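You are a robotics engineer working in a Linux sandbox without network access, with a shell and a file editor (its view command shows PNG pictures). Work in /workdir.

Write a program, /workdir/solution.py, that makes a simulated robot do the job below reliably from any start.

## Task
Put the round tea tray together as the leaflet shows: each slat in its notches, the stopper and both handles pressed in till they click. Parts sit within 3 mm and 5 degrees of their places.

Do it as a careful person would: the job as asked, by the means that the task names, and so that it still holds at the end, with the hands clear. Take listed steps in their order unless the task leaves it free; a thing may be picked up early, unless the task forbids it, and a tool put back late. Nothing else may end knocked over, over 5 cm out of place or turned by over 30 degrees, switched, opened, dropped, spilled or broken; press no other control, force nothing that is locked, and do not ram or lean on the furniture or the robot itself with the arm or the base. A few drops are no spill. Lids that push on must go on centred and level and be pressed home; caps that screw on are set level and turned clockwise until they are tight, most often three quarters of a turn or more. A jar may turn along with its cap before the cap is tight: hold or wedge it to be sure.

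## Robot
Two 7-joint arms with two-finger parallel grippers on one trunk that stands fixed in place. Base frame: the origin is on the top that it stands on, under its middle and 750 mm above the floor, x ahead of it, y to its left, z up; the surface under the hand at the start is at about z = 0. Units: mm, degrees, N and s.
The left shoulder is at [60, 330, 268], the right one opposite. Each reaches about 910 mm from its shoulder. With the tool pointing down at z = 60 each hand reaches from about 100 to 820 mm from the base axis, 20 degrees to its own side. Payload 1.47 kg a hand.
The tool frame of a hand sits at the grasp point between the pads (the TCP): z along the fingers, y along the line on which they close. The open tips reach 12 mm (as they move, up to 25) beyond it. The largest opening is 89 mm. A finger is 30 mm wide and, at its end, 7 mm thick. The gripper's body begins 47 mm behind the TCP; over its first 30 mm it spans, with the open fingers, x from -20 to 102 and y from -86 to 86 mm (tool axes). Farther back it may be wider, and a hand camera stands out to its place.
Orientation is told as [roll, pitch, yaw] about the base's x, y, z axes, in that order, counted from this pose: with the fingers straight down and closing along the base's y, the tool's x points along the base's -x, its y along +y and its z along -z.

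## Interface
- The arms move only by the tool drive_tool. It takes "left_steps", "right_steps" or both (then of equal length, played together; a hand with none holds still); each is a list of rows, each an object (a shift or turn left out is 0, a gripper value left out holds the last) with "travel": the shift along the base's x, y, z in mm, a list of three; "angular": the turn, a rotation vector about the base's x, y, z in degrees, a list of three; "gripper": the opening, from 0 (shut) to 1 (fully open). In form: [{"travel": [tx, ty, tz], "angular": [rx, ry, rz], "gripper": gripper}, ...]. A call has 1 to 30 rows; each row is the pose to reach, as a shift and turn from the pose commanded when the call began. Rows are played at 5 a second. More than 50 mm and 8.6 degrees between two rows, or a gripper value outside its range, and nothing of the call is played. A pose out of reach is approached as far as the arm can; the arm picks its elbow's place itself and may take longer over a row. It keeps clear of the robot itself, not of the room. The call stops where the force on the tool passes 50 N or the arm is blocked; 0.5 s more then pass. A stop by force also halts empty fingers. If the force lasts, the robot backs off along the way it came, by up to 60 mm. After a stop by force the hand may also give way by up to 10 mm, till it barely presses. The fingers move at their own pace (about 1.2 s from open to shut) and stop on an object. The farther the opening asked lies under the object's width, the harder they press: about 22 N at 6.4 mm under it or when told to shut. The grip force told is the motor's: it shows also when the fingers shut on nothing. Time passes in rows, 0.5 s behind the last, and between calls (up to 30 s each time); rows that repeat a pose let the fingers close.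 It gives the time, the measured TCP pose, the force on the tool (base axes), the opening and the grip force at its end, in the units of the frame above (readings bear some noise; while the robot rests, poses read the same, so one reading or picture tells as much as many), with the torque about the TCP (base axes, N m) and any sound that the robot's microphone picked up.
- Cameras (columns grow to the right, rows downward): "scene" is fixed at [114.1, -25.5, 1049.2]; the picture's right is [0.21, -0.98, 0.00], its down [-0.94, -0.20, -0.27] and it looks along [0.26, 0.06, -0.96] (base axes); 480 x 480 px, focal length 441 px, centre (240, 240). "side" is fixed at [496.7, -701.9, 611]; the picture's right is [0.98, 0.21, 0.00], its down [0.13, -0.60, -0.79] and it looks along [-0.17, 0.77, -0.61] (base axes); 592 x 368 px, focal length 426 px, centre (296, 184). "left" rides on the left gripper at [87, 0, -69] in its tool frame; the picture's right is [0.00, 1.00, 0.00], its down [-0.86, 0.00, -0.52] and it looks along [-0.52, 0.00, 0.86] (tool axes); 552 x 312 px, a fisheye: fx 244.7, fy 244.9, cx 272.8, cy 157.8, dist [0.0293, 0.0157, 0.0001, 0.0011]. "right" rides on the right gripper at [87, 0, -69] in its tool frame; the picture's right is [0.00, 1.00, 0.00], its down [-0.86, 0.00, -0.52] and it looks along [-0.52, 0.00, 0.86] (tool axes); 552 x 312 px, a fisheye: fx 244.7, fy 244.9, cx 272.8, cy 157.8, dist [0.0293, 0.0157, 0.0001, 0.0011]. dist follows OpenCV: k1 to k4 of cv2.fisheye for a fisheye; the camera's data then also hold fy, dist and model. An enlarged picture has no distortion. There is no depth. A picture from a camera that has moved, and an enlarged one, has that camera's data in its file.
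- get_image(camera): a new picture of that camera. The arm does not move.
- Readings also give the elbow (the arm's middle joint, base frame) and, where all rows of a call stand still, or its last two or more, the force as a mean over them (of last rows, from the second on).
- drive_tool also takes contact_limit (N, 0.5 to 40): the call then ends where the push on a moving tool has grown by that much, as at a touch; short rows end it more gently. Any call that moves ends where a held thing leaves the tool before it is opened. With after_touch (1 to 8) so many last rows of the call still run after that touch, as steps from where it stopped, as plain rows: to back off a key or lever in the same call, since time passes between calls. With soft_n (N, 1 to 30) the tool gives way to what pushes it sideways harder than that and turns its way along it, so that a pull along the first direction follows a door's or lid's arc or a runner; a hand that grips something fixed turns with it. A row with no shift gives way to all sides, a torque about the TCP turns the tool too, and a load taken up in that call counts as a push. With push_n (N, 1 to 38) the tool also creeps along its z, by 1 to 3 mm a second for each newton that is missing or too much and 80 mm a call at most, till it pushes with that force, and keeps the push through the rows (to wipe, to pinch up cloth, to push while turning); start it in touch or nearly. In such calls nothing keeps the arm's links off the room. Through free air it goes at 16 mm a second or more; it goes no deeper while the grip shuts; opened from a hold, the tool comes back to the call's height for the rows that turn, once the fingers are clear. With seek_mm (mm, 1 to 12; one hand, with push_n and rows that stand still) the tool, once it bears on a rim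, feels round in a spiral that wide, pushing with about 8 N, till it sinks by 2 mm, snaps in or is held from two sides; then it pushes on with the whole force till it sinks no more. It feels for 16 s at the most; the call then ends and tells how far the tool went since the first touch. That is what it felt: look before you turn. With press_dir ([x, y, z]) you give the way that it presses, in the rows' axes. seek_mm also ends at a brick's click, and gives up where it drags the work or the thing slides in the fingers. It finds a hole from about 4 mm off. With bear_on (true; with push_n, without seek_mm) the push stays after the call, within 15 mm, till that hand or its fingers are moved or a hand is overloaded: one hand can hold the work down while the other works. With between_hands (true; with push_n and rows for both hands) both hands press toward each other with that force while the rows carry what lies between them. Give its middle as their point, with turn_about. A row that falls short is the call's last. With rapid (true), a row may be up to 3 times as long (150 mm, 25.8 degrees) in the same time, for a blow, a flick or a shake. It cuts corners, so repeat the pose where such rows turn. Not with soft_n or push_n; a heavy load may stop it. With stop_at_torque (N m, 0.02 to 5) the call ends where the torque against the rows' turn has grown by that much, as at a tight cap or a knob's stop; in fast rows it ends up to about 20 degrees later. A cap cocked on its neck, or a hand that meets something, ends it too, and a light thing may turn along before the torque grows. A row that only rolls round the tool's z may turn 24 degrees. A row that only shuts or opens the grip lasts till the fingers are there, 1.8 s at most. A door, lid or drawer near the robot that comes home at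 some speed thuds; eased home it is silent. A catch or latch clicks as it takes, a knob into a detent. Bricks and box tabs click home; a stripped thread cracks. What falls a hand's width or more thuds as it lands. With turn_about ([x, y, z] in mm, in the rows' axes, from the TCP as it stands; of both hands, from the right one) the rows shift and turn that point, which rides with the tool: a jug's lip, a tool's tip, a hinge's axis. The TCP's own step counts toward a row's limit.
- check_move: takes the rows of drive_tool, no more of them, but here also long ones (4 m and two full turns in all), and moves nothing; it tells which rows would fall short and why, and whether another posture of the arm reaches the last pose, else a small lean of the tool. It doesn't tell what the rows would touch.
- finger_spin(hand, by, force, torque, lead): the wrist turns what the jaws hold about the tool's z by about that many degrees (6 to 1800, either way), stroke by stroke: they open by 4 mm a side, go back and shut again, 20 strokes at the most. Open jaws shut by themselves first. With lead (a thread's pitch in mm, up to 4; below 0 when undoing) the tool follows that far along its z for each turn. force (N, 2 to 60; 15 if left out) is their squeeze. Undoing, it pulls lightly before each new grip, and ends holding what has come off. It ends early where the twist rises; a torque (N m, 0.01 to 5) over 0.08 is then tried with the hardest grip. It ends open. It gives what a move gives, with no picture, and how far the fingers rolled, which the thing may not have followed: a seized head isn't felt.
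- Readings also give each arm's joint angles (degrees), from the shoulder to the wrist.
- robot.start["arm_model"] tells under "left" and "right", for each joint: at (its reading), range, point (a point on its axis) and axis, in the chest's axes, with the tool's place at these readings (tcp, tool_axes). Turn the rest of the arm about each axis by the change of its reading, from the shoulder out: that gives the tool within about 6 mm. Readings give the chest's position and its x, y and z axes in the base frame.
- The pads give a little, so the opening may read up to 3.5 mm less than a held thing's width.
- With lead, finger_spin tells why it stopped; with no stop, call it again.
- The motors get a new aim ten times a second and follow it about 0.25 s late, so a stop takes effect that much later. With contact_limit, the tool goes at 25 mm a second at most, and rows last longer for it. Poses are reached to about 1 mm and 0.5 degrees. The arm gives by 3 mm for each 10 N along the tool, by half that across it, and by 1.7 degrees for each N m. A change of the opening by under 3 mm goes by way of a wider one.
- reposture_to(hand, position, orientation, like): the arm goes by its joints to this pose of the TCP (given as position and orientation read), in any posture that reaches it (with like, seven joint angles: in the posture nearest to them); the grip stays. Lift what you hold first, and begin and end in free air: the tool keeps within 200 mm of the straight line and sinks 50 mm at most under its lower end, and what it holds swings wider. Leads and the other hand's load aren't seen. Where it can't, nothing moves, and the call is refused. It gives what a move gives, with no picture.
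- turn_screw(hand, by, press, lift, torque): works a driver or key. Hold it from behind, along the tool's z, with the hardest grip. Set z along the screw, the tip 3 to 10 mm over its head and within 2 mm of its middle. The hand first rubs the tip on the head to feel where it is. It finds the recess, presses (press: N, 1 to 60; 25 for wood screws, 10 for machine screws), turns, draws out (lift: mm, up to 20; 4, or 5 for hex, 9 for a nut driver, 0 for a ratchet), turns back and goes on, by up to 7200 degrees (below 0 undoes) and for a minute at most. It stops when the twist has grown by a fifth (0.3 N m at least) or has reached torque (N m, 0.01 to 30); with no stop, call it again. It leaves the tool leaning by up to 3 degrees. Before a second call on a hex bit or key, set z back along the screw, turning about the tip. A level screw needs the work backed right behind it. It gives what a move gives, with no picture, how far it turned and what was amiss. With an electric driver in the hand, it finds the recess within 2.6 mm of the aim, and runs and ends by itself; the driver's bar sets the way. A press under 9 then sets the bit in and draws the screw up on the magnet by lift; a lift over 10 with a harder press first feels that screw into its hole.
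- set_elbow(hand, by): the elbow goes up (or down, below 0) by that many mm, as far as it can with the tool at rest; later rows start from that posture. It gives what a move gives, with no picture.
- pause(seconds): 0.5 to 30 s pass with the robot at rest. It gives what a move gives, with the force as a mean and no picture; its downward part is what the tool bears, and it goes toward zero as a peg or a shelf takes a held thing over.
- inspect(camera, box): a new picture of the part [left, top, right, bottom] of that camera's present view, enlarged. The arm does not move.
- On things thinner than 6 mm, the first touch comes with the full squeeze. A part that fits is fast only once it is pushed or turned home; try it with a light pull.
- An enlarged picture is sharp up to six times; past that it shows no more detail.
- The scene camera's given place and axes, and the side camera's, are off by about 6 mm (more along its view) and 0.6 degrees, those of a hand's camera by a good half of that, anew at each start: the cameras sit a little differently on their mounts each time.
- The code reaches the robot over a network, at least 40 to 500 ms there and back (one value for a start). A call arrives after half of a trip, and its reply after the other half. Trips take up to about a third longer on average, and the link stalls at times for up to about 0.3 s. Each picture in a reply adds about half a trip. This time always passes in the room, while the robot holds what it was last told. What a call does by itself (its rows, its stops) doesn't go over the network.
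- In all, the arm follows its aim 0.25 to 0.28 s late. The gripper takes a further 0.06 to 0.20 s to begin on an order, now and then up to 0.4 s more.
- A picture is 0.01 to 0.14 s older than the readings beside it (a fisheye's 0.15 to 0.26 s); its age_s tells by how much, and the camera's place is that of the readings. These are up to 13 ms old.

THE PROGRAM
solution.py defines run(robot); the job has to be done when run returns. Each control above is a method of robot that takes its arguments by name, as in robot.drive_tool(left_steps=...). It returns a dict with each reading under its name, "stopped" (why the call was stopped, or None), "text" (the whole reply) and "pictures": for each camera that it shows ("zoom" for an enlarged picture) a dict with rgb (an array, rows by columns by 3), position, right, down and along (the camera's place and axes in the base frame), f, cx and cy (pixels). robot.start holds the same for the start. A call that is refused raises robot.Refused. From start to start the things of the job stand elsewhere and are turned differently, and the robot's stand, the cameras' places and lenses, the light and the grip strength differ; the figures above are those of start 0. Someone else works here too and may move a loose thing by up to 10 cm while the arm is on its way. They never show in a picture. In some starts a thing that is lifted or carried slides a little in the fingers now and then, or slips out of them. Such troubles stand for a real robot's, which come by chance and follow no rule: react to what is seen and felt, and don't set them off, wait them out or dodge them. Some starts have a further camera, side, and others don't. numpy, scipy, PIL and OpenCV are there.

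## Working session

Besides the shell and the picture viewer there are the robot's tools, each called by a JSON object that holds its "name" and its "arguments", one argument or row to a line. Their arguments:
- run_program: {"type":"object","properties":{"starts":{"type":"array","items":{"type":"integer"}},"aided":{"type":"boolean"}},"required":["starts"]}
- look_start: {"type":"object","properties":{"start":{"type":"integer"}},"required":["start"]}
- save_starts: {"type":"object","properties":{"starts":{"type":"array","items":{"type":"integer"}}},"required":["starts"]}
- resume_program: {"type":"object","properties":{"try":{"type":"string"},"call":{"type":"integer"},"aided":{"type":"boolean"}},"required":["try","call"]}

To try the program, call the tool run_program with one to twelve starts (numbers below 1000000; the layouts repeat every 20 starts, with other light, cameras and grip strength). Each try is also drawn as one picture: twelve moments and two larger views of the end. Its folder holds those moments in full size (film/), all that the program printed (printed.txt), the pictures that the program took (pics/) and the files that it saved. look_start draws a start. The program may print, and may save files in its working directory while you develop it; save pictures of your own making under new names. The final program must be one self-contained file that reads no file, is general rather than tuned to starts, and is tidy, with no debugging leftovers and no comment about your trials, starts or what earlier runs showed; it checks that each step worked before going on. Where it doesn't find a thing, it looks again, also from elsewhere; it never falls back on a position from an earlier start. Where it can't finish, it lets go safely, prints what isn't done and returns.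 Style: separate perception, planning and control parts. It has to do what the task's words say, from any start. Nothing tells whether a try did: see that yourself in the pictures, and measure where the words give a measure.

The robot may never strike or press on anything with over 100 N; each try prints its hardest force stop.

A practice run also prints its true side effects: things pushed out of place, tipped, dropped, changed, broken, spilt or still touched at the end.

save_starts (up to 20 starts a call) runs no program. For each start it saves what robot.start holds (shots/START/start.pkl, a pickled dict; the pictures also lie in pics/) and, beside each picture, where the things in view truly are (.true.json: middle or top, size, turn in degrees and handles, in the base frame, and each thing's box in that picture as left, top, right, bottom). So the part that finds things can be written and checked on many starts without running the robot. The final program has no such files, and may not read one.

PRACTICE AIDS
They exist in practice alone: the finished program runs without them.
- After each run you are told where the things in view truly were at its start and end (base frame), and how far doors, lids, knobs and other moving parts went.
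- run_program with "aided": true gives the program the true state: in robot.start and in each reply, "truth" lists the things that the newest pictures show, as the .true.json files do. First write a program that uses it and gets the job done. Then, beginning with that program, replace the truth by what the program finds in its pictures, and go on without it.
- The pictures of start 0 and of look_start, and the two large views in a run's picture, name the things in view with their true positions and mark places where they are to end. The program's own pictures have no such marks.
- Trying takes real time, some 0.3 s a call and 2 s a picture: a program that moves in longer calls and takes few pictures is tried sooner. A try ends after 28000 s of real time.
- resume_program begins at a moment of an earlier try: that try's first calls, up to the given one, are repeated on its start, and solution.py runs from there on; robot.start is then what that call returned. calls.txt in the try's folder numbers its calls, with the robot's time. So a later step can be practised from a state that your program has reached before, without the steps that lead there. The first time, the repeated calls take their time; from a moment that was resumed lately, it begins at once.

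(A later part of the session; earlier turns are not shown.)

{"name": "run_program", "arguments": {
  "starts": [512,519,502,514,508,517,500,501,503,504,505,507]
}}

```text
start 512: the program ran to its end; ended at 1147 s after 622 calls; force stops 0; side effects: none; picture: runs/026_start512/film.png
truly, at the start (base frame, mm): longest dark slat middle [267.0, 280.0, 20.0], turned 0.0 degrees; long pale slat middle [266.0, 214.0, 20.0], turned 167.0 degrees; long pale slat middle [267.0, 338.0, 20.0], turned 0.0 degrees; short dark slat middle [321.0, 399.0, 17.0], turned -148.0 degrees; short dark slat middle [267.0, 309.0, 20.0], turned 0.0 degrees; short pale slat middle [510.0, 231.0, 7.0], turned 164.0 degrees; short pale slat middle [444.0, 372.0, 7.0], turned 178.0 degrees; notched bearer middle [247.0, -109.0, 20.0], turned 1.0 degrees; notched bearer middle [210.0, -175.0, 18.0], turned 0.0 degrees; brass handle middle [352.0, -198.0, 10.0], turned 10.0 degrees; brass handle middle [154.0, -309.0, 22.0], turned 47.0 degrees; red drain stopper middle [157.0, -239.0, 19.0], turned 8.0 degrees; kettle lid button middle [452.0, -145.0, 148.0], slid to -0.0 (shut 0.0, open 3.0); kettle lid middle [456.0, -122.0, 207.0], turned to 80.0 degrees (shut 0.0, open 80.0); leather tray middle [584.0, -511.0, 11.0], turned -89.0 degrees; kettle switch middle [451.0, -151.0, 16.0], turned to 0.0 degrees (shut 0.0, open 14.0)
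truly, at the end (base frame, mm): longest dark slat middle [253.0, 50.0, 35.0], turned -90.0 degrees; long pale slat middle [275.0, 50.0, 35.0], turned 91.0 degrees; long pale slat middle [229.0, 51.0, 35.0], turned -90.0 degrees; short dark slat middle [207.0, 51.0, 35.0], turned 90.0 degrees; short dark slat middle [298.0, 50.0, 35.0], turned -90.0 degrees; short pale slat middle [322.0, 51.0, 35.0], turned -89.0 degrees; short pale slat middle [183.0, 51.0, 35.0], turned 91.0 degrees; notched bearer middle [252.0, 76.0, 22.0], turned 0.0 degrees; notched bearer middle [253.0, 24.0, 22.0], turned -180.0 degrees; brass handle middle [252.0, 156.0, 55.0], turned -90.0 degrees; brass handle middle [152.0, -312.0, 5.0], turned 132.0 degrees; kettle lid middle [456.0, -122.0, 207.0], turned to 80.0 degrees (shut 0.0, open 80.0); kettle lid button middle [452.0, -145.0, 148.0], slid to -0.0 (shut 0.0, open 3.0); slat board middle [312.0, 280.0, 7.0], turned -90.0 degrees; cleaning cloth middle [345.0, -411.0, 5.0]; mobile phone middle [263.0, 429.0, 5.0], turned -84.0 degrees
truly, parts that move: kettle lid button slides from 0 (shut) to 3 (open) mm: -0 at the start, -0 to -0 on the way, -0 at the end; kettle lid turns from 0 (shut) to 80 (open) degrees: 80 at the start, 80 to 80 on the way, 80 at the end; kettle switch turns from 0 (shut) to 14 (open) degrees: 0 at the start, 0 to 0 on the way, 0 at the end; earbud case lid turns from 0 (shut) to 100 (open) degrees: -0 at the start, -0 to -0 on the way, -0 at the end; top desk drawer slides from 0 (shut) to 360 (open) mm: 0 at the start, 0 to 0 on the way, 0 at the end
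stopper: it cannot be fitted from this grip
handle: it slipped out of the fingers
handle: it lay too close to something to be gripped
handle: it is caught on something
handle: it slipped out of the fingers
handle: it slipped out of the fingers
handle: it lay too close to something to be gripped
handle: it lay too close to something to be gripped
handle: it lay too close to something to be gripped
handle: it lay too close to something to be gripped
handle: it lay too close to something to be gripped
handle: it lay too close to something to be gripped
handle: it lay too close to something to be gripped
handle: it lay too close to something to be gripped
Not fitted: handle
calls 619 real 1935 cpu 65

start 519: the program ran to its end; ended at 908 s after 486 calls; force stops 0; side effects: none; picture: runs/026_start519/film.png
truly, at the start (base frame, mm): longest dark slat middle [319.0, 229.0, 20.0], turned 0.0 degrees; long pale slat middle [319.0, 171.0, 20.0], turned 0.0 degrees; long pale slat middle [396.0, 300.0, 19.0], turned 5.0 degrees; short dark slat middle [319.0, 200.0, 20.0], turned 0.0 degrees; short dark slat middle [232.0, 322.0, 16.0], turned 95.0 degrees; short pale slat middle [325.0, 378.0, 17.0], turned 26.0 degrees; short pale slat middle [544.0, 215.0, 11.0], turned 134.0 degrees; notched bearer middle [290.0, -240.0, 20.0], turned -93.0 degrees; notched bearer middle [278.0, -136.0, 12.0], turned 179.0 degrees; brass handle middle [233.0, -245.0, 30.0], turned -135.0 degrees; brass handle middle [396.0, -333.0, 10.0], turned 66.0 degrees; red drain stopper middle [258.0, -191.0, 18.0], turned 113.0 degrees; kettle lid middle [506.0, -172.0, 207.0], turned to 80.0 degrees (shut 0.0, open 80.0); kettle lid button middle [502.0,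 -195.0, 148.0], slid to -0.0 (shut 0.0, open 3.0); stoneware cup middle [469.0, -13.0, 35.0], turned 111.0 degrees; electric kettle middle [511.0, -140.0, 74.0], turned -99.0 degrees
truly, at the end (base frame, mm): longest dark slat middle [303.0, -1.0, 35.0], turned -89.0 degrees; long pale slat middle [280.0, 0.0, 35.0], turned -89.0 degrees; long pale slat middle [326.0, 0.0, 35.0], turned -89.0 degrees; short dark slat middle [349.0, 0.0, 35.0], turned -89.0 degrees; short dark slat middle [257.0, 0.0, 35.0], turned 91.0 degrees; short pale slat middle [234.0, 0.0, 35.0], turned -89.0 degrees; short pale slat middle [372.0, 0.0, 35.0], turned 91.0 degrees; notched bearer middle [302.0, 26.0, 22.0], turned -180.0 degrees; notched bearer middle [303.0, -27.0, 22.0], turned -180.0 degrees; brass handle middle [302.0, 106.0, 55.0], turned 90.0 degrees; brass handle middle [302.0, -106.0, 55.0], turned 90.0 degrees; red drain stopper middle [302.0, 0.0, 15.0], turned -57.0 degrees; kettle lid middle [506.0, -172.0, 207.0], turned to 80.0 degrees (shut 0.0, open 80.0); kettle lid button middle [502.0, -195.0, 148.0], slid to -0.0 (shut 0.0, open 3.0); mobile phone middle [304.0, 403.0, 5.0], turned -63.0 degrees; bearer board middle [286.0, -221.0, 9.0], turned -92.0 degrees
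truly, parts that move: kettle lid turns from 0 (shut) to 80 (open) degrees: 80 at the start, 80 to 80 on the way, 80 at the end; kettle lid button slides from 0 (shut) to 3 (open) mm: -0 at the start, -0 to -0 on the way, -0 at the end; earbud case lid turns from 0 (shut) to 100 (open) degrees: -0 at the start, -0 to -0 on the way, -0 at the end; kettle switch turns from 0 (shut) to 14 (open) degrees: 0 at the start, 0 to 0 on the way, 0 at the end
handle: the fingers did not close on it as they should
handle: the fingers did not close on it as they should
handle: the fingers did not close on it as they should
The tray is put together.
calls 483 real 1798 cpu 43

start 502: the program ran to its end; ended at 778 s after 511 calls; force stops 0; side effects: none; picture: runs/026_start502/film.png
truly, at the start (base frame, mm): longest dark slat middle [317.0, 230.0, 20.0], turned 0.0 degrees; long pale slat middle [403.0, 174.0, 18.0], turned -172.0 degrees; long pale slat middle [317.0, 288.0, 20.0], turned 0.0 degrees; short dark slat middle [315.0, 396.0, 17.0], turned 146.0 degrees; short dark slat middle [317.0, 259.0, 20.0], turned 0.0 degrees; short pale slat middle [513.0, 323.0, 7.0], turned -4.0 degrees; short pale slat middle [561.0, 205.0, 7.0], turned 116.0 degrees; notched bearer middle [312.0, -163.0, 20.0], turned -6.0 degrees; notched bearer middle [309.0, -199.0, 20.0], turned -6.0 degrees; brass handle middle [209.0, -243.0, 11.0], turned -167.0 degrees; brass handle middle [343.0, -294.0, 14.0], turned -33.0 degrees; red drain stopper middle [257.0, -298.0, 19.0], turned -82.0 degrees; kettle lid middle [506.0, -172.0, 207.0], turned to 80.0 degrees (shut 0.0, open 80.0); kettle lid button middle [502.0, -195.0, 148.0], slid to -0.0 (shut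 0.0, open 3.0); bottle cap middle [700.0, 473.0, 174.0], turned -52.0 degrees; earbud case lid middle [432.0, 446.0, 20.0], turned to -0.0 degrees (shut 0.0, open 100.0)
truly, at the end (base frame, mm): longest dark slat middle [302.0, -1.0, 35.0], turned -89.0 degrees; long pale slat middle [325.0, 0.0, 35.0], turned 91.0 degrees; long pale slat middle [279.0, 0.0, 35.0], turned -89.0 degrees; short dark slat middle [256.0, -2.0, 35.0], turned 91.0 degrees; short dark slat middle [348.0, 0.0, 35.0], turned -90.0 degrees; short pale slat middle [371.0, 0.0, 35.0], turned -90.0 degrees; short pale slat middle [233.0, 1.0, 35.0], turned -89.0 degrees; notched bearer middle [303.0, -26.0, 22.0], turned -1.0 degrees; notched bearer middle [302.0, 26.0, 22.0], turned 0.0 degrees; brass handle middle [301.0, -106.0, 55.0], turned -91.0 degrees; brass handle middle [302.0, 106.0, 55.0], turned -90.0 degrees; red drain stopper middle [302.0, 0.0, 15.0], turned 100.0 degrees; kettle lid middle [506.0, -172.0, 207.0], turned to 80.0 degrees (shut 0.0, open 80.0); kettle lid button middle [502.0, -195.0, 148.0], slid to -0.0 (shut 0.0, open 3.0); mobile phone middle [285.0, 400.0, 5.0], turned -102.0 degrees; bearer board middle [306.0, -225.0, 9.0], turned -96.0 degrees
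truly, parts that move: kettle lid turns from 0 (shut) to 80 (open) degrees: 80 at the start, 80 to 80 on the way, 80 at the end; kettle lid button slides from 0 (shut) to 3 (open) mm: -0 at the start, -0 to -0 on the way, -0 at the end; earbud case lid turns from 0 (shut) to 100 (open) degrees: -0 at the start, -0 to -0 on the way, -0 at the end; kettle switch turns from 0 (shut) to 14 (open) degrees: 0 at the start, 0 to 0 on the way, 0 at the end
short pale slat: it has moved
handle: the fingers met something on the way down
handle: it cannot be fitted from this grip
The tray is put together.
calls 509 real 1441 cpu 50

start 514: the program ran to its end; ended at 1032 s after 604 calls; force stops 0; side effects: none; picture: runs/026_start514/film.png
truly, at the start (base frame, mm): longest dark slat middle [477.0, 283.0, 7.0], turned -91.0 degrees; long pale slat middle [267.0, 222.0, 20.0], turned 0.0 degrees; long pale slat middle [267.0, 338.0, 20.0], turned 0.0 degrees; short dark slat middle [267.0, 251.0, 20.0], turned 0.0 degrees; short dark slat middle [255.0, 398.0, 16.0], turned -29.0 degrees; short pale slat middle [397.0, 280.0, 20.0], turned -90.0 degrees; short pale slat middle [437.0, 280.0, 20.0], turned -90.0 degrees; notched bearer middle [267.0, -111.0, 21.0], turned 8.0 degrees; notched bearer middle [252.0, -156.0, 20.0], turned 0.0 degrees; brass handle middle [272.0, -271.0, 22.0], turned 97.0 degrees; brass handle middle [194.0, -254.0, 13.0], turned 110.0 degrees; red drain stopper middle [354.0, -244.0, 11.0], turned 71.0 degrees; kettle lid middle [456.0, -122.0, 207.0], turned to 80.0 degrees (shut 0.0, open 80.0); kettle lid button middle [452.0, -145.0, 148.0], slid to -0.0 (shut 0.0, open 3.0); electric kettle middle [461.0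, -90.0, 74.0], turned -99.0 degrees; stoneware cup middle [419.0, 37.0, 35.0], turned 111.0 degrees
truly, at the end (base frame, mm): longest dark slat middle [252.0, 50.0, 35.0], turned -90.0 degrees; long pale slat middle [275.0, 50.0, 35.0], turned -90.0 degrees; long pale slat middle [230.0, 50.0, 35.0], turned -90.0 degrees; short dark slat middle [298.0, 50.0, 35.0], turned -90.0 degrees; short dark slat middle [207.0, 50.0, 35.0], turned -90.0 degrees; short pale slat middle [321.0, 49.0, 35.0], turned -89.0 degrees; short pale slat middle [184.0, 50.0, 35.0], turned -89.0 degrees; notched bearer middle [252.0, 76.0, 22.0], turned 0.0 degrees; notched bearer middle [253.0, 23.0, 22.0], turned 0.0 degrees; brass handle middle [252.0, 156.0, 55.0], turned -90.0 degrees; brass handle middle [252.0, -56.0, 55.0], turned 89.0 degrees; red drain stopper middle [252.0, 50.0, 15.0], turned 8.0 degrees; kettle lid middle [456.0, -122.0, 207.0], turned to 80.0 degrees (shut 0.0, open 80.0); kettle lid button middle [452.0, -145.0, 148.0], slid to -0.0 (shut 0.0, open 3.0); slat board middle [312.0, 280.0, 7.0], turned -90.0 degrees; cleaning cloth middle [345.0, -411.0, 5.0]
truly, parts that move: kettle lid turns from 0 (shut) to 80 (open) degrees: 80 at the start, 80 to 80 on the way, 80 at the end; kettle lid button slides from 0 (shut) to 3 (open) mm: -0 at the start, -0 to -0 on the way, -0 at the end; kettle switch turns from 0 (shut) to 14 (open) degrees: 0 at the start, 0 to 0 on the way, 0 at the end; earbud case lid turns from 0 (shut) to 100 (open) degrees: -0 at the start, -0 to -0 on the way, -0 at the end
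handle: the fingers did not close on it as they should
handle: the fingers did not close on it as they should
handle: the fingers did not close on it as they should
handle: the fingers did not close on it as they should
handle: the fingers did not close on it as they should
handle: the fingers met something on the way down
handle: it cannot be fitted from this grip
The tray is put together.
calls 597 real 2047 cpu 57

start 508: the program ran to its end; ended at 781 s after 490 calls; force stops 0; side effects: none; picture: runs/026_start508/film.png
truly, at the start (base frame, mm): longest dark slat middle [317.0, 230.0, 20.0], turned 0.0 degrees; long pale slat middle [317.0, 172.0, 20.0], turned 0.0 degrees; long pale slat middle [317.0, 288.0, 20.0], turned 0.0 degrees; short dark slat middle [317.0, 201.0, 20.0], turned 0.0 degrees; short dark slat middle [317.0, 259.0, 20.0], turned 0.0 degrees; short pale slat middle [466.0, 326.0, 7.0], turned 176.0 degrees; short pale slat middle [290.0, 412.0, 17.0], turned 83.0 degrees; notched bearer middle [311.0, -165.0, 20.0], turned 0.0 degrees; notched bearer middle [312.0, -201.0, 20.0], turned 0.0 degrees; brass handle middle [223.0, -242.0, 11.0], turned 36.0 degrees; brass handle middle [501.0, -306.0, 22.0], turned -98.0 degrees; red drain stopper middle [389.0, -341.0, 11.0], turned 6.0 degrees; kettle lid middle [506.0, -172.0, 207.0], turned to 80.0 degrees (shut 0.0, open 80.0); kettle lid button middle [502.0, -195.0, 148.0], slid to -0.0 (shut 0.0, open 3.0); earbud case lid middle [432.0, 446.0, 20.0], turned to -0.0 degrees (shut 0.0, open 100.0); stoneware cup middle [468.0, -13.0, 35.0], turned 111.0 degrees
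truly, at the end (base frame, mm): longest dark slat middle [300.0, 0.0, 35.0], turned -91.0 degrees; long pale slat middle [277.0, 0.0, 35.0], turned -91.0 degrees; long pale slat middle [324.0, 1.0, 35.0], turned -90.0 degrees; short dark slat middle [255.0, 1.0, 35.0], turned -90.0 degrees; short dark slat middle [347.0, 1.0, 35.0], turned -90.0 degrees; short pale slat middle [369.0, 1.0, 35.0], turned 90.0 degrees; short pale slat middle [231.0, 1.0, 35.0], turned -91.0 degrees; notched bearer middle [300.0, -25.0, 22.0], turned 0.0 degrees; notched bearer middle [300.0, 27.0, 22.0], turned 0.0 degrees; brass handle middle [302.0, -106.0, 55.0], turned 90.0 degrees; brass handle middle [301.0, 106.0, 55.0], turned -89.0 degrees; red drain stopper middle [302.0, 0.0, 15.0], turned 106.0 degrees; kettle lid middle [506.0, -172.0, 207.0], turned to 80.0 degrees (shut 0.0, open 80.0); kettle lid button middle [502.0, -195.0, 148.0], slid to -0.0 (shut 0.0, open 3.0); mobile phone middle [295.0, 417.0, 5.0], turned -108.0 degrees; bearer board middle [312.0, -227.0, 9.0], turned -90.0 degrees
truly, parts that move: kettle lid turns from 0 (shut) to 80 (open) degrees: 80 at the start, 80 to 80 on the way, 80 at the end; kettle lid button slides from 0 (shut) to 3 (open) mm: -0 at the start, -0 to -0 on the way, -0 at the end; earbud case lid turns from 0 (shut) to 100 (open) degrees: -0 at the start, -0 to -0 on the way, -0 at the end; kettle switch turns from 0 (shut) to 14 (open) degrees: 0 at the start, 0 to 0 on the way, 0 at the end
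handle: it met something above its place
handle: it cannot be fitted from this grip
The tray is put together.
calls 488 real 1540 cpu 43

start 517: the program ran to its end; ended at 826 s after 506 calls; force stops 0; side effects: none; picture: runs/026_start517/film.png
truly, at the start (base frame, mm): longest dark slat middle [317.0, 180.0, 20.0], turned 0.0 degrees; long pale slat middle [265.0, 65.0, 7.0], turned -6.0 degrees; long pale slat middle [317.0, 238.0, 20.0], turned 0.0 degrees; short dark slat middle [543.0, 243.0, 7.0], turned -103.0 degrees; short dark slat middle [317.0, 209.0, 20.0], turned 0.0 degrees; short pale slat middle [379.0, 300.0, 12.0], turned 120.0 degrees; short pale slat middle [302.0, 300.0, 17.0], turned -71.0 degrees; notched bearer middle [302.0, -220.0, 20.0], turned 0.0 degrees; notched bearer middle [332.0, -194.0, 12.0], turned 177.0 degrees; brass handle middle [236.0, -291.0, 30.0], turned 88.0 degrees; brass handle middle [420.0, -337.0, 10.0], turned 124.0 degrees; red drain stopper middle [219.0, -408.0, 11.0], turned 79.0 degrees; kettle lid middle [506.0, -222.0, 207.0], turned to 80.0 degrees (shut 0.0, open 80.0); kettle lid button middle [502.0, -245.0, 148.0], slid to -0.0 (shut 0.0, open 3.0); earbud case lid middle [432.0, 396.0, 20.0], turned to -0.0 degrees (shut 0.0, open 100.0); stoneware cup middle [468.0, -63.0, 35.0], turned 111.0 degrees
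truly, at the end (base frame, mm): longest dark slat middle [303.0, -50.0, 35.0], turned -90.0 degrees; long pale slat middle [280.0, -51.0, 35.0], turned -90.0 degrees; long pale slat middle [326.0, -51.0, 35.0], turned -90.0 degrees; short dark slat middle [258.0, -49.0, 35.0], turned 90.0 degrees; short dark slat middle [349.0, -50.0, 35.0], turned -90.0 degrees; short pale slat middle [372.0, -50.0, 35.0], turned 90.0 degrees; short pale slat middle [234.0, -50.0, 35.0], turned -90.0 degrees; notched bearer middle [303.0, -24.0, 22.0], turned 0.0 degrees; notched bearer middle [303.0, -76.0, 22.0], turned 180.0 degrees; brass handle middle [301.0, -156.0, 55.0], turned 91.0 degrees; brass handle middle [302.0, 56.0, 55.0], turned 90.0 degrees; red drain stopper middle [302.0, -50.0, 15.0], turned -34.0 degrees; kettle lid middle [506.0, -222.0, 207.0], turned to 80.0 degrees (shut 0.0, open 80.0); kettle lid button middle [502.0, -245.0, 148.0], slid to -0.0 (shut 0.0, open 3.0); mobile phone middle [280.0, 332.0, 5.0], turned -89.0 degrees; bearer board middle [302.0, -282.0, 9.0], turned -90.0 degrees
truly, parts that move: kettle lid turns from 0 (shut) to 80 (open) degrees: 80 at the start, 80 to 80 on the way, 80 at the end; kettle lid button slides from 0 (shut) to 3 (open) mm: -0 at the start, -0 to -0 on the way, -0 at the end; earbud case lid turns from 0 (shut) to 100 (open) degrees: -0 at the start, -0 to -0 on the way, -0 at the end; kettle switch turns from 0 (shut) to 14 (open) degrees: 0 at the start, 0 to 0 on the way, 0 at the end
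short dark slat: the fingers did not close on it as they should
The tray is put together.
calls 503 real 1483 cpu 48

start 500: the program ran to its end; ended at 711 s after 429 calls; force stops 0; side effects: none; picture: runs/026_start500/film.png
truly, at the start (base frame, mm): longest dark slat middle [288.0, 245.0, 20.0], turned 0.0 degrees; long pale slat middle [251.0, 392.0, 17.0], turned 133.0 degrees; long pale slat middle [288.0, 303.0, 20.0], turned 0.0 degrees; short dark slat middle [289.0, 216.0, 20.0], turned 0.0 degrees; short dark slat middle [288.0, 274.0, 20.0], turned 0.0 degrees; short pale slat middle [454.0, 243.0, 15.0], turned -15.0 degrees; short pale slat middle [560.0, 239.0, 7.0], turned -78.0 degrees; notched bearer middle [287.0, -140.0, 12.0], turned -179.0 degrees; notched bearer middle [302.0, -206.0, 20.0], turned 0.0 degrees; brass handle middle [487.0, -295.0, 22.0], turned -26.0 degrees; brass handle middle [198.0, -299.0, 22.0], turned -156.0 degrees; red drain stopper middle [338.0, -294.0, 19.0], turned -90.0 degrees; kettle lid middle [506.0, -172.0, 207.0], turned to 80.0 degrees (shut 0.0, open 80.0); kettle lid button middle [502.0, -195.0, 148.0], slid to -0.0 (shut 0.0, open 3.0); slat board middle [333.0, 245.0, 7.0], turned -90.0 degrees; stoneware cup middle [469.0, 75.0, 35.0], turned 44.0 degrees
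truly, at the end (base frame, mm): longest dark slat middle [302.0, 0.0, 35.0], turned -89.0 degrees; long pale slat middle [279.0, -1.0, 35.0], turned 91.0 degrees; long pale slat middle [324.0, 0.0, 35.0], turned -89.0 degrees; short dark slat middle [256.0, -1.0, 35.0], turned -89.0 degrees; short dark slat middle [348.0, 0.0, 35.0], turned -89.0 degrees; short pale slat middle [232.0, 0.0, 35.0], turned -89.0 degrees; short pale slat middle [370.0, -2.0, 35.0], turned -90.0 degrees; notched bearer middle [302.0, -27.0, 22.0], turned 180.0 degrees; notched bearer middle [301.0, 25.0, 22.0], turned 0.0 degrees; brass handle middle [302.0, 105.0, 55.0], turned 90.0 degrees; brass handle middle [301.0, -107.0, 55.0], turned 90.0 degrees; red drain stopper middle [302.0, -1.0, 15.0], turned -31.0 degrees; kettle lid middle [506.0, -172.0, 207.0], turned to 80.0 degrees (shut 0.0, open 80.0); kettle lid button middle [502.0, -195.0, 148.0], slid to -0.0 (shut 0.0, open 3.0); mobile phone middle [283.0, 394.0, 5.0], turned -84.0 degrees; slat board middle [333.0, 245.0, 7.0], turned -90.0 degrees
truly, parts that move: kettle lid turns from 0 (shut) to 80 (open) degrees: 80 at the start, 80 to 80 on the way, 80 at the end; kettle lid button slides from 0 (shut) to 3 (open) mm: -0 at the start, -0 to -0 on the way, -0 at the end; earbud case lid turns from 0 (shut) to 100 (open) degrees: -0 at the start, -0 to -0 on the way, -0 at the end; kettle switch turns from 0 (shut) to 14 (open) degrees: 0 at the start, 0 to 0 on the way, 0 at the end
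The tray is put together.
calls 426 real 1288 cpu 36

start 501: the program ran to its end; ended at 526 s after 295 calls; force stops 0; side effects: none; picture: runs/026_start501/film.png
truly, at the start (base frame, mm): longest dark slat middle [317.0, 230.0, 20.0], turned 0.0 degrees; long pale slat middle [439.0, 324.0, 7.0], turned 1.0 degrees; long pale slat middle [317.0, 288.0, 20.0], turned 0.0 degrees; short dark slat middle [317.0, 201.0, 20.0], turned 0.0 degrees; short dark slat middle [319.0, 164.0, 20.0], turned 7.0 degrees; short pale slat middle [276.0, 383.0, 17.0], turned -15.0 degrees; short pale slat middle [553.0, 203.0, 7.0], turned 70.0 degrees; notched bearer middle [416.0, -227.0, 12.0], turned 90.0 degrees; notched bearer middle [302.0, -206.0, 20.0], turned 0.0 degrees; brass handle middle [342.0, -248.0, 31.0], turned -90.0 degrees; brass handle middle [196.0, -355.0, 22.0], turned -132.0 degrees; red drain stopper middle [167.0, -209.0, 9.0], turned 61.0 degrees; kettle lid middle [506.0, -172.0, 207.0], turned to 80.0 degrees (shut 0.0, open 80.0); kettle lid button middle [502.0, -195.0, 148.0], slid to -0.0 (shut 0.0, open 3.0); slat board middle [362.0, 230.0, 7.0], turned -90.0 degrees; stoneware cup middle [469.0, 75.0, 35.0], turned 44.0 degrees
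truly, at the end (base frame, mm): longest dark slat middle [317.0, 230.0, 20.0], turned 0.0 degrees; long pale slat middle [439.0, 324.0, 7.0], turned 1.0 degrees; long pale slat middle [317.0, 288.0, 20.0], turned 0.0 degrees; short dark slat middle [317.0, 201.0, 20.0], turned 0.0 degrees; short dark slat middle [319.0, 164.0, 20.0], turned 7.0 degrees; short pale slat middle [276.0, 383.0, 17.0], turned -15.0 degrees; short pale slat middle [553.0, 203.0, 7.0], turned 70.0 degrees; notched bearer middle [416.0, -227.0, 12.0], turned 90.0 degrees; notched bearer middle [302.0, -206.0, 20.0], turned 0.0 degrees; brass handle middle [342.0, -248.0, 31.0], turned -90.0 degrees; brass handle middle [196.0, -355.0, 22.0], turned -132.0 degrees; red drain stopper middle [476.0, -300.0, 9.0], turned 56.0 degrees; kettle lid middle [506.0, -172.0, 207.0], turned to 80.0 degrees (shut 0.0, open 80.0); kettle lid button middle [502.0, -195.0, 148.0], slid to -0.0 (shut 0.0, open 3.0); mobile phone middle [293.0, 407.0, 5.0], turned -77.0 degrees; bearer board middle [302.0, -232.0, 9.0], turned -90.0 degrees
truly, parts that move: kettle lid turns from 0 (shut) to 80 (open) degrees: 80 at the start, 80 to 80 on the way, 80 at the end; kettle lid button slides from 0 (shut) to 3 (open) mm: -0 at the start, -0 to -0 on the way, -0 at the end; earbud case lid turns from 0 (shut) to 100 (open) degrees: -0 at the start, -0 to -0 on the way, -0 at the end; kettle switch turns from 0 (shut) to 14 (open) degrees: 0 at the start, 0 to 0 on the way, 0 at the end
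stopper: it cannot be fitted from this grip
stopper: it cannot be fitted from this grip
stopper: it cannot be fitted from this grip
stopper: it cannot be fitted from this grip
stopper: it cannot be fitted from this grip
stopper: it cannot be fitted from this grip
stopper: it cannot be fitted from this grip
stopper: it cannot be fitted from this grip
stopper: it cannot be fitted from this grip
stopper: it cannot be fitted from this grip
stopper: it cannot be fitted from this grip
stopper: it cannot be fitted from this grip
Not fitted: stopper, bearer, bearer, longest dark slat, long pale slat, long pale slat, short dark slat, short dark slat, short pale slat, short pale slat, handle, handle
calls 295 real 907 cpu 53

start 503: the program ran to its end; ended at 818 s after 516 calls; force stops 0; side effects: none; picture: runs/026_start503/film.png
truly, at the start (base frame, mm): longest dark slat middle [484.0, 262.0, 7.0], turned 87.0 degrees; long pale slat middle [267.0, 172.0, 20.0], turned 0.0 degrees; long pale slat middle [226.0, 319.0, 13.0], turned 13.0 degrees; short dark slat middle [267.0, 201.0, 20.0], turned 0.0 degrees; short dark slat middle [267.0, 259.0, 20.0], turned 0.0 degrees; short pale slat middle [417.0, 191.0, 18.0], turned -148.0 degrees; short pale slat middle [403.0, 296.0, 15.0], turned 179.0 degrees; notched bearer middle [258.0, -164.0, 20.0], turned 1.0 degrees; notched bearer middle [259.0, -200.0, 20.0], turned 1.0 degrees; brass handle middle [300.0, -241.0, 31.0], turned -89.0 degrees; brass handle middle [318.0, -272.0, 30.0], turned -87.0 degrees; red drain stopper middle [151.0, -248.0, 11.0], turned -159.0 degrees; kettle lid middle [456.0, -172.0, 207.0], turned to 80.0 degrees (shut 0.0, open 80.0); kettle lid button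 middle [452.0, -195.0, 148.0], slid to -0.0 (shut 0.0, open 3.0); bottle cap middle [650.0, 473.0, 174.0], turned -52.0 degrees; stoneware cup middle [518.0, -13.0, 35.0], turned -23.0 degrees
truly, at the end (base frame, mm): longest dark slat middle [255.0, 0.0, 35.0], turned 90.0 degrees; long pale slat middle [277.0, 0.0, 35.0], turned -90.0 degrees; long pale slat middle [232.0, -1.0, 35.0], turned -90.0 degrees; short dark slat middle [208.0, -1.0, 35.0], turned 90.0 degrees; short dark slat middle [301.0, 0.0, 35.0], turned -90.0 degrees; short pale slat middle [323.0, 1.0, 35.0], turned 90.0 degrees; short pale slat middle [220.0, 16.0, 45.0], turned 90.0 degrees; notched bearer middle [254.0, 26.0, 22.0], turned 0.0 degrees; notched bearer middle [255.0, -26.0, 22.0], turned 1.0 degrees; brass handle middle [300.0, -241.0, 31.0], turned -89.0 degrees; brass handle middle [318.0, -272.0, 30.0], turned -87.0 degrees; red drain stopper middle [253.0, 0.0, 15.0], turned -47.0 degrees; kettle lid middle [456.0, -172.0, 207.0], turned to 80.0 degrees (shut 0.0, open 80.0); kettle lid button middle [452.0, -195.0, 148.0], slid to -0.0 (shut 0.0, open 3.0); mobile phone middle [263.0, 379.0, 5.0], turned -84.0 degrees; earbud case lid middle [382.0, 446.0, 20.0], turned to -0.0 degrees (shut 0.0, open 100.0)
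truly, parts that move: kettle lid turns from 0 (shut) to 80 (open) degrees: 80 at the start, 80 to 80 on the way, 80 at the end; kettle lid button slides from 0 (shut) to 3 (open) mm: -0 at the start, -0 to -0 on the way, -0 at the end; earbud case lid turns from 0 (shut) to 100 (open) degrees: -0 at the start, -0 to -0 on the way, -0 at the end; kettle switch turns from 0 (shut) to 14 (open) degrees: 0 at the start, 0 to 0 on the way, 0 at the end
short pale slat: it slipped out of the fingers
short pale slat: it has moved
short pale slat: it has moved
short pale slat: it lay too close to something to be gripped
short pale slat: it lay too close to something to be gripped
short pale slat: it lay too close to something to be gripped
short pale slat: it lay too close to something to be gripped
short pale slat: it lay too close to something to be gripped
short pale slat: it lay too close to something to be gripped
short pale slat: it lay too close to something to be gripped
short pale slat: it lay too close to something to be gripped
short pale slat: it lay too close to something to be gripped
Not fitted: short pale slat, handle, handle
calls 510 real 1750 cpu 56

start 504: the program ran to its end; ended at 691 s after 460 calls; force stops 0; side effects: none; picture: runs/026_start504/film.png
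truly, at the start (base frame, mm): longest dark slat middle [269.0, 240.0, 20.0], turned -1.0 degrees; long pale slat middle [253.0, 136.0, 7.0], turned -178.0 degrees; long pale slat middle [375.0, 282.0, 19.0], turned 3.0 degrees; short dark slat middle [317.0, 201.0, 20.0], turned 0.0 degrees; short dark slat middle [256.0, 378.0, 17.0], turned 29.0 degrees; short pale slat middle [558.0, 206.0, 7.0], turned -50.0 degrees; short pale slat middle [459.0, 227.0, 15.0], turned -176.0 degrees; notched bearer middle [281.0, -163.0, 20.0], turned 3.0 degrees; notched bearer middle [283.0, -199.0, 20.0], turned 3.0 degrees; brass handle middle [517.0, -307.0, 22.0], turned 130.0 degrees; brass handle middle [205.0, -362.0, 22.0], turned 37.0 degrees; red drain stopper middle [280.0, -304.0, 19.0], turned -80.0 degrees; kettle lid middle [506.0, -172.0, 207.0], turned to 80.0 degrees (shut 0.0, open 80.0); kettle lid button middle [502.0, -195.0, 148.0], slid to -0.0 (shut 0.0, open 3.0); slat board middle [362.0, 230.0, 7.0], turned -90.0 degrees; electric kettle middle [511.0, -140.0, 74.0], turned -99.0 degrees
truly, at the end (base frame, mm): longest dark slat middle [302.0, -1.0, 35.0], turned -89.0 degrees; long pale slat middle [279.0, -1.0, 35.0], turned 91.0 degrees; long pale slat middle [325.0, -1.0, 35.0], turned -89.0 degrees; short dark slat middle [348.0, 0.0, 35.0], turned -89.0 degrees; short dark slat middle [256.0, -2.0, 35.0], turned -89.0 degrees; short pale slat middle [233.0, -1.0, 35.0], turned 91.0 degrees; short pale slat middle [370.0, -1.0, 35.0], turned 91.0 degrees; notched bearer middle [302.0, -27.0, 22.0], turned 0.0 degrees; notched bearer middle [301.0, 26.0, 22.0], turned 0.0 degrees; brass handle middle [301.0, -106.0, 55.0], turned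 90.0 degrees; brass handle middle [302.0, 106.0, 55.0], turned 90.0 degrees; red drain stopper middle [302.0, 0.0, 15.0], turned -81.0 degrees; kettle lid middle [506.0, -172.0, 207.0], turned to 80.0 degrees (shut 0.0, open 80.0); kettle lid button middle [502.0, -195.0, 148.0], slid to -0.0 (shut 0.0, open 3.0); mobile phone middle [291.0, 402.0, 5.0], turned -84.0 degrees; bearer board middle [285.0, -225.0, 9.0], turned -87.0 degrees
truly, parts that move: kettle lid turns from 0 (shut) to 80 (open) degrees: 80 at the start, 80 to 80 on the way, 80 at the end; kettle lid button slides from 0 (shut) to 3 (open) mm: -0 at the start, -0 to -0 on the way, -0 at the end; earbud case lid turns from 0 (shut) to 100 (open) degrees: -0 at the start, -0 to -0 on the way, -0 at the end; kettle switch turns from 0 (shut) to 14 (open) degrees: 0 at the start, 0 to 0 on the way, 0 at the end
The tray is put together.
calls 453 real 1337 cpu 40

start 505: the program ran to its end; ended at 904 s after 473 calls; force stops 0; side effects: none; picture: runs/026_start505/film.png
truly, at the start (base frame, mm): longest dark slat middle [267.0, 280.0, 20.0], turned 0.0 degrees; long pale slat middle [267.0, 222.0, 20.0], turned 0.0 degrees; long pale slat middle [267.0, 338.0, 20.0], turned 0.0 degrees; short dark slat middle [267.0, 251.0, 20.0], turned 0.0 degrees; short dark slat middle [221.0, 438.0, 17.0], turned -30.0 degrees; short pale slat middle [388.0, 253.0, 20.0], turned -117.0 degrees; short pale slat middle [480.0, 236.0, 12.0], turned 118.0 degrees; notched bearer middle [230.0, -116.0, 20.0], turned 9.0 degrees; notched bearer middle [170.0, -177.0, 20.0], turned -172.0 degrees; brass handle middle [225.0, -260.0, 10.0], turned -39.0 degrees; brass handle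 middle [181.0, -311.0, 22.0], turned 39.0 degrees; red drain stopper middle [323.0, -281.0, 11.0], turned -53.0 degrees; kettle lid middle [456.0, -122.0, 207.0], turned to 80.0 degrees (shut 0.0, open 80.0); kettle lid button middle [452.0, -145.0, 148.0], slid to -0.0 (shut 0.0, open 3.0); electric kettle middle [461.0, -90.0, 74.0], turned -99.0 degrees; stoneware cup middle [419.0, 37.0, 35.0], turned 111.0 degrees
truly, at the end (base frame, mm): longest dark slat middle [253.0, 50.0, 35.0], turned -91.0 degrees; long pale slat middle [275.0, 52.0, 35.0], turned -91.0 degrees; long pale slat middle [230.0, 51.0, 35.0], turned -91.0 degrees; short dark slat middle [299.0, 51.0, 35.0], turned -91.0 degrees; short dark slat middle [207.0, 51.0, 35.0], turned -91.0 degrees; short pale slat middle [322.0, 50.0, 35.0], turned 89.0 degrees; short pale slat middle [184.0, 51.0, 35.0], turned 89.0 degrees; notched bearer middle [253.0, 77.0, 22.0], turned 0.0 degrees; notched bearer middle [252.0, 24.0, 22.0], turned 180.0 degrees; brass handle middle [252.0, 157.0, 55.0], turned -91.0 degrees; brass handle middle [252.0, -55.0, 55.0], turned 90.0 degrees; red drain stopper middle [252.0, 51.0, 15.0], turned 169.0 degrees; kettle lid middle [456.0, -122.0, 207.0], turned to 80.0 degrees (shut 0.0, open 80.0); kettle lid button middle [452.0, -145.0, 148.0], slid to -0.0 (shut 0.0, open 3.0); slat board middle [312.0, 280.0, 7.0], turned -90.0 degrees; cleaning cloth middle [345.0, -411.0, 5.0]
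truly, parts that move: kettle lid turns from 0 (shut) to 80 (open) degrees: 80 at the start, 80 to 80 on the way, 80 at the end; kettle lid button slides from 0 (shut) to 3 (open) mm: -0 at the start, -0 to -0 on the way, -0 at the end; kettle switch turns from 0 (shut) to 14 (open) degrees: 0 at the start, 0 to 0 on the way, 0 at the end; earbud case lid turns from 0 (shut) to 100 (open) degrees: -0 at the start, -0 to -0 on the way, -0 at the end
The tray is put together.
calls 468 real 1637 cpu 39

start 507: the program ran to its end; ended at 834 s after 497 calls; force stops 0; side effects: none; picture: runs/026_start507/film.png
truly, at the start (base frame, mm): longest dark slat middle [317.0, 330.0, 20.0], turned 0.0 degrees; long pale slat middle [183.0, 312.0, 7.0], turned -97.0 degrees; long pale slat middle [317.0, 388.0, 20.0], turned 0.0 degrees; short dark slat middle [210.0, 448.0, 7.0], turned -2.0 degrees; short dark slat middle [317.0, 359.0, 20.0], turned 0.0 degrees; short pale slat middle [494.0, 362.0, 19.0], turned -157.0 degrees; short pale slat middle [519.0, 300.0, 15.0], turned -172.0 degrees; notched bearer middle [250.0, -41.0, 12.0], turned -1.0 degrees; notched bearer middle [317.0, -118.0, 20.0], turned 4.0 degrees; brass handle middle [222.0, -205.0, 9.0], turned -148.0 degrees; brass handle middle [391.0, -194.0, 30.0], turned 97.0 degrees; red drain stopper middle [305.0, -194.0, 19.0], turned -53.0 degrees; kettle lid middle [506.0, -72.0, 207.0], turned to 80.0 degrees (shut 0.0, open 80.0); kettle lid button middle [502.0, -95.0, 148.0], slid to -0.0 (shut 0.0, open 3.0); electric kettle middle [511.0, -40.0, 74.0], turned -99.0 degrees; stoneware cup middle [469.0, 87.0, 35.0], turned 111.0 degrees
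truly, at the end (base frame, mm): longest dark slat middle [302.0, 100.0, 35.0], turned -90.0 degrees; long pale slat middle [326.0, 100.0, 35.0], turned 90.0 degrees; long pale slat middle [280.0, 99.0, 35.0], turned -90.0 degrees; short dark slat middle [257.0, 100.0, 35.0], turned 90.0 degrees; short dark slat middle [348.0, 100.0, 35.0], turned -90.0 degrees; short pale slat middle [234.0, 100.0, 35.0], turned 90.0 degrees; short pale slat middle [372.0, 100.0, 35.0], turned 90.0 degrees; notched bearer middle [302.0, 126.0, 22.0], turned 0.0 degrees; notched bearer middle [303.0, 74.0, 22.0], turned 0.0 degrees; brass handle middle [302.0, 206.0, 55.0], turned 91.0 degrees; brass handle middle [302.0, -6.0, 55.0], turned 90.0 degrees; red drain stopper middle [302.0, 100.0, 15.0], turned -23.0 degrees; slat board middle [362.0, 330.0, 7.0], turned -90.0 degrees; cleaning cloth middle [395.0, -361.0, 5.0]; kettle lid middle [506.0, -72.0, 207.0], turned to 80.0 degrees (shut 0.0, open 80.0); kettle lid button middle [502.0, -95.0, 148.0], slid to -0.0 (shut 0.0, open 3.0)
truly, parts that move: kettle lid turns from 0 (shut) to 80 (open) degrees: 80 at the start, 80 to 80 on the way, 80 at the end; kettle lid button slides from 0 (shut) to 3 (open) mm: -0 at the start, -0 to -0 on the way, -0 at the end; kettle switch turns from 0 (shut) to 14 (open) degrees: 0 at the start, 0 to 0 on the way, 0 at the end; earbud case lid turns from 0 (shut) to 100 (open) degrees: -0 at the start, -0 to -0 on the way, -0 at the end
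long pale slat: it slipped out of the fingers
The tray is put together.
calls 496 real 1672 cpu 49
```

```bash
cd /workdir && grep -n "== \|SETBACK\|measure_part\|held " runs/026_start501/log.txt | sed -n 12,75p | cut -c1-220
```

```text
105:   SETBACK pass_over Misheld it cannot be fitted from this grip
106:   SETBACK line_up Misheld it cannot be fitted from this grip
107:== recover  [real 250 cpu 14]
108:== put_down right [real 250 cpu 14]
117:== find_part   [real 280 cpu 15]
122: measure_part [86, 88] stopper [ 475.3 -299.6    9.1] yaw -177.9 pitch 81.5 roll 178.8 s 0.90 l 72 0.2s
123:== pick stopper[ 475.3 -299.6    9.1]  stopper[ 0.  0. 15.] [real 290 cpu 15]
129:== grasp right T [ 476.3 -299.7   33. ] yaw 0.9 pitch -16.5 roll -179.8 grip (19, 2.5625, array([23.5,  0. , -4.6])) stopper[ 475.3 -299.6    9.1]   [real 301 cpu 17]
137:== line_up right stopper[ 0.  0. 15.] [real 317 cpu 17]
138:== pass_over right stopper[ 0.  0. 15.] [real 317 cpu 17]
139:   SETBACK pass_over Misheld it cannot be fitted from this grip
140:   SETBACK line_up Misheld it cannot be fitted from this grip
141:== recover  [real 317 cpu 18]
142:== put_down right [real 317 cpu 18]
149:== find_part   [real 338 cpu 18]
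154: measure_part [106, 108] stopper [ 475.7 -300.1    9.1] yaw -179.8 pitch 81.3 roll 179.9 s 0.90 l 71 0.2s
155:== pick stopper[ 475.7 -300.1    9.1]  stopper[ 0.  0. 15.] [real 348 cpu 18]
159:== grasp right T [ 476.7 -300.1   33. ] yaw 0.1 pitch -16.3 roll -180.0 grip (19, 2.5625, array([23.5,  0. , -4.6])) stopper[ 475.7 -300.1    9.1]   [real 356 cpu 20]
167:== line_up right stopper[ 0.  0. 15.] [real 372 cpu 20]
168:== pass_over right stopper[ 0.  0. 15.] [real 373 cpu 20]
169:   SETBACK pass_over Misheld it cannot be fitted from this grip
170:   SETBACK line_up Misheld it cannot be fitted from this grip
171:== recover  [real 373 cpu 21]
172:== put_down right [real 373 cpu 21]
179:== find_part   [real 394 cpu 21]
184: measure_part [124, 126] stopper [ 474.9 -299.     9.1] yaw 179.5 pitch 81.4 roll -179.7 s 0.91 l 71 0.3s
185:== pick stopper[ 474.9 -299.     9.1]  stopper[ 0.  0. 15.] [real 402 cpu 22]
192:== grasp right T [ 475.9 -298.9   33. ] yaw -0.2 pitch -16.4 roll 180.0 grip (19, 2.5625, array([23.5,  0. , -4.6])) stopper[ 474.9 -299.     9.1]   [real 414 cpu 24]
200:== line_up right stopper[ 0.  0. 15.] [real 430 cpu 24]
201:== pass_over right stopper[ 0.  0. 15.] [real 430 cpu 24]
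202:   SETBACK pass_over Misheld it cannot be fitted from this grip
203:   SETBACK line_up Misheld it cannot be fitted from this grip
204:== recover  [real 430 cpu 24]
205:== put_down right [real 430 cpu 24]
212:== find_part   [real 449 cpu 25]
217: measure_part [145, 147] stopper [ 475.4 -299.7    9.1] yaw -178.9 pitch 81.2 roll 179.4 s 0.91 l 71 0.3s
218:== pick stopper[ 475.4 -299.7    9.1]  stopper[ 0.  0. 15.] [real 457 cpu 25]
224:== grasp right T [ 476.4 -299.8   33. ] yaw 0.5 pitch -16.2 roll -179.9 grip (19, 2.5625, array([23.5,  0. , -4.6])) stopper[ 475.4 -299.7    9.1]   [real 468 cpu 27]
232:== line_up right stopper[ 0.  0. 15.] [real 483 cpu 27]
233:== pass_over right stopper[ 0.  0. 15.] [real 483 cpu 28]
234:   SETBACK pass_over Misheld it cannot be fitted from this grip
235:   SETBACK line_up Misheld it cannot be fitted from this grip
236:== recover  [real 483 cpu 28]
237:== put_down right [real 483 cpu 28]
244:== find_part   [real 502 cpu 28]
249: measure_part [165, 167] stopper [ 476. -300.    9.] yaw 179.6 pitch 81.1 roll -179.8 s 0.91 l 72 0.2s
250:== pick stopper[ 476. -300.    9.]  stopper[ 0.  0. 15.] [real 511 cpu 29]
254:== grasp right T [ 476.9 -300.    32.9] yaw -0.2 pitch -16.1 roll 180.0 grip (19, 2.5625, array([23.5,  0. , -4.6])) stopper[ 476. -300.    9.]   [real 518 cpu 31]
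262:== line_up right stopper[ 0.  0. 15.] [real 534 cpu 31]
263:== pass_over right stopper[ 0.  0. 15.] [real 534 cpu 31]
264:   SETBACK pass_over Misheld it cannot be fitted from this grip
265:   SETBACK line_up Misheld it cannot be fitted from this grip
266:== recover  [real 535 cpu 31]
267:== put_down right [real 535 cpu 31]
274:== find_part   [real 556 cpu 32]
279: measure_part [183, 185] stopper [ 475.5 -299.     9.1] yaw -179.9 pitch 81.2 roll 179.9 s 0.91 l 71 0.3s
280:== pick stopper[ 475.5 -299.     9.1]  stopper[ 0.  0. 15.] [real 565 cpu 32]
286:== grasp right T [ 476.5 -299.    33. ] yaw 0.0 pitch -16.2 roll -180.0 grip (19, 2.5625, array([23.5,  0. , -4.6])) stopper[ 475.5 -299.     9.1]   [real 576 cpu 34]
294:== line_up right stopper[ 0.  0. 15.] [real 592 cpu 34]
295:== pass_over right stopper[ 0.  0. 15.] [real 592 cpu 34]
296:   SETBACK pass_over Misheld it cannot be fitted from this grip
297:   SETBACK line_up Misheld it cannot be fitted from this grip
298:== recover  [real 592 cpu 35]
299:== put_down right [real 592 cpu 35]
```

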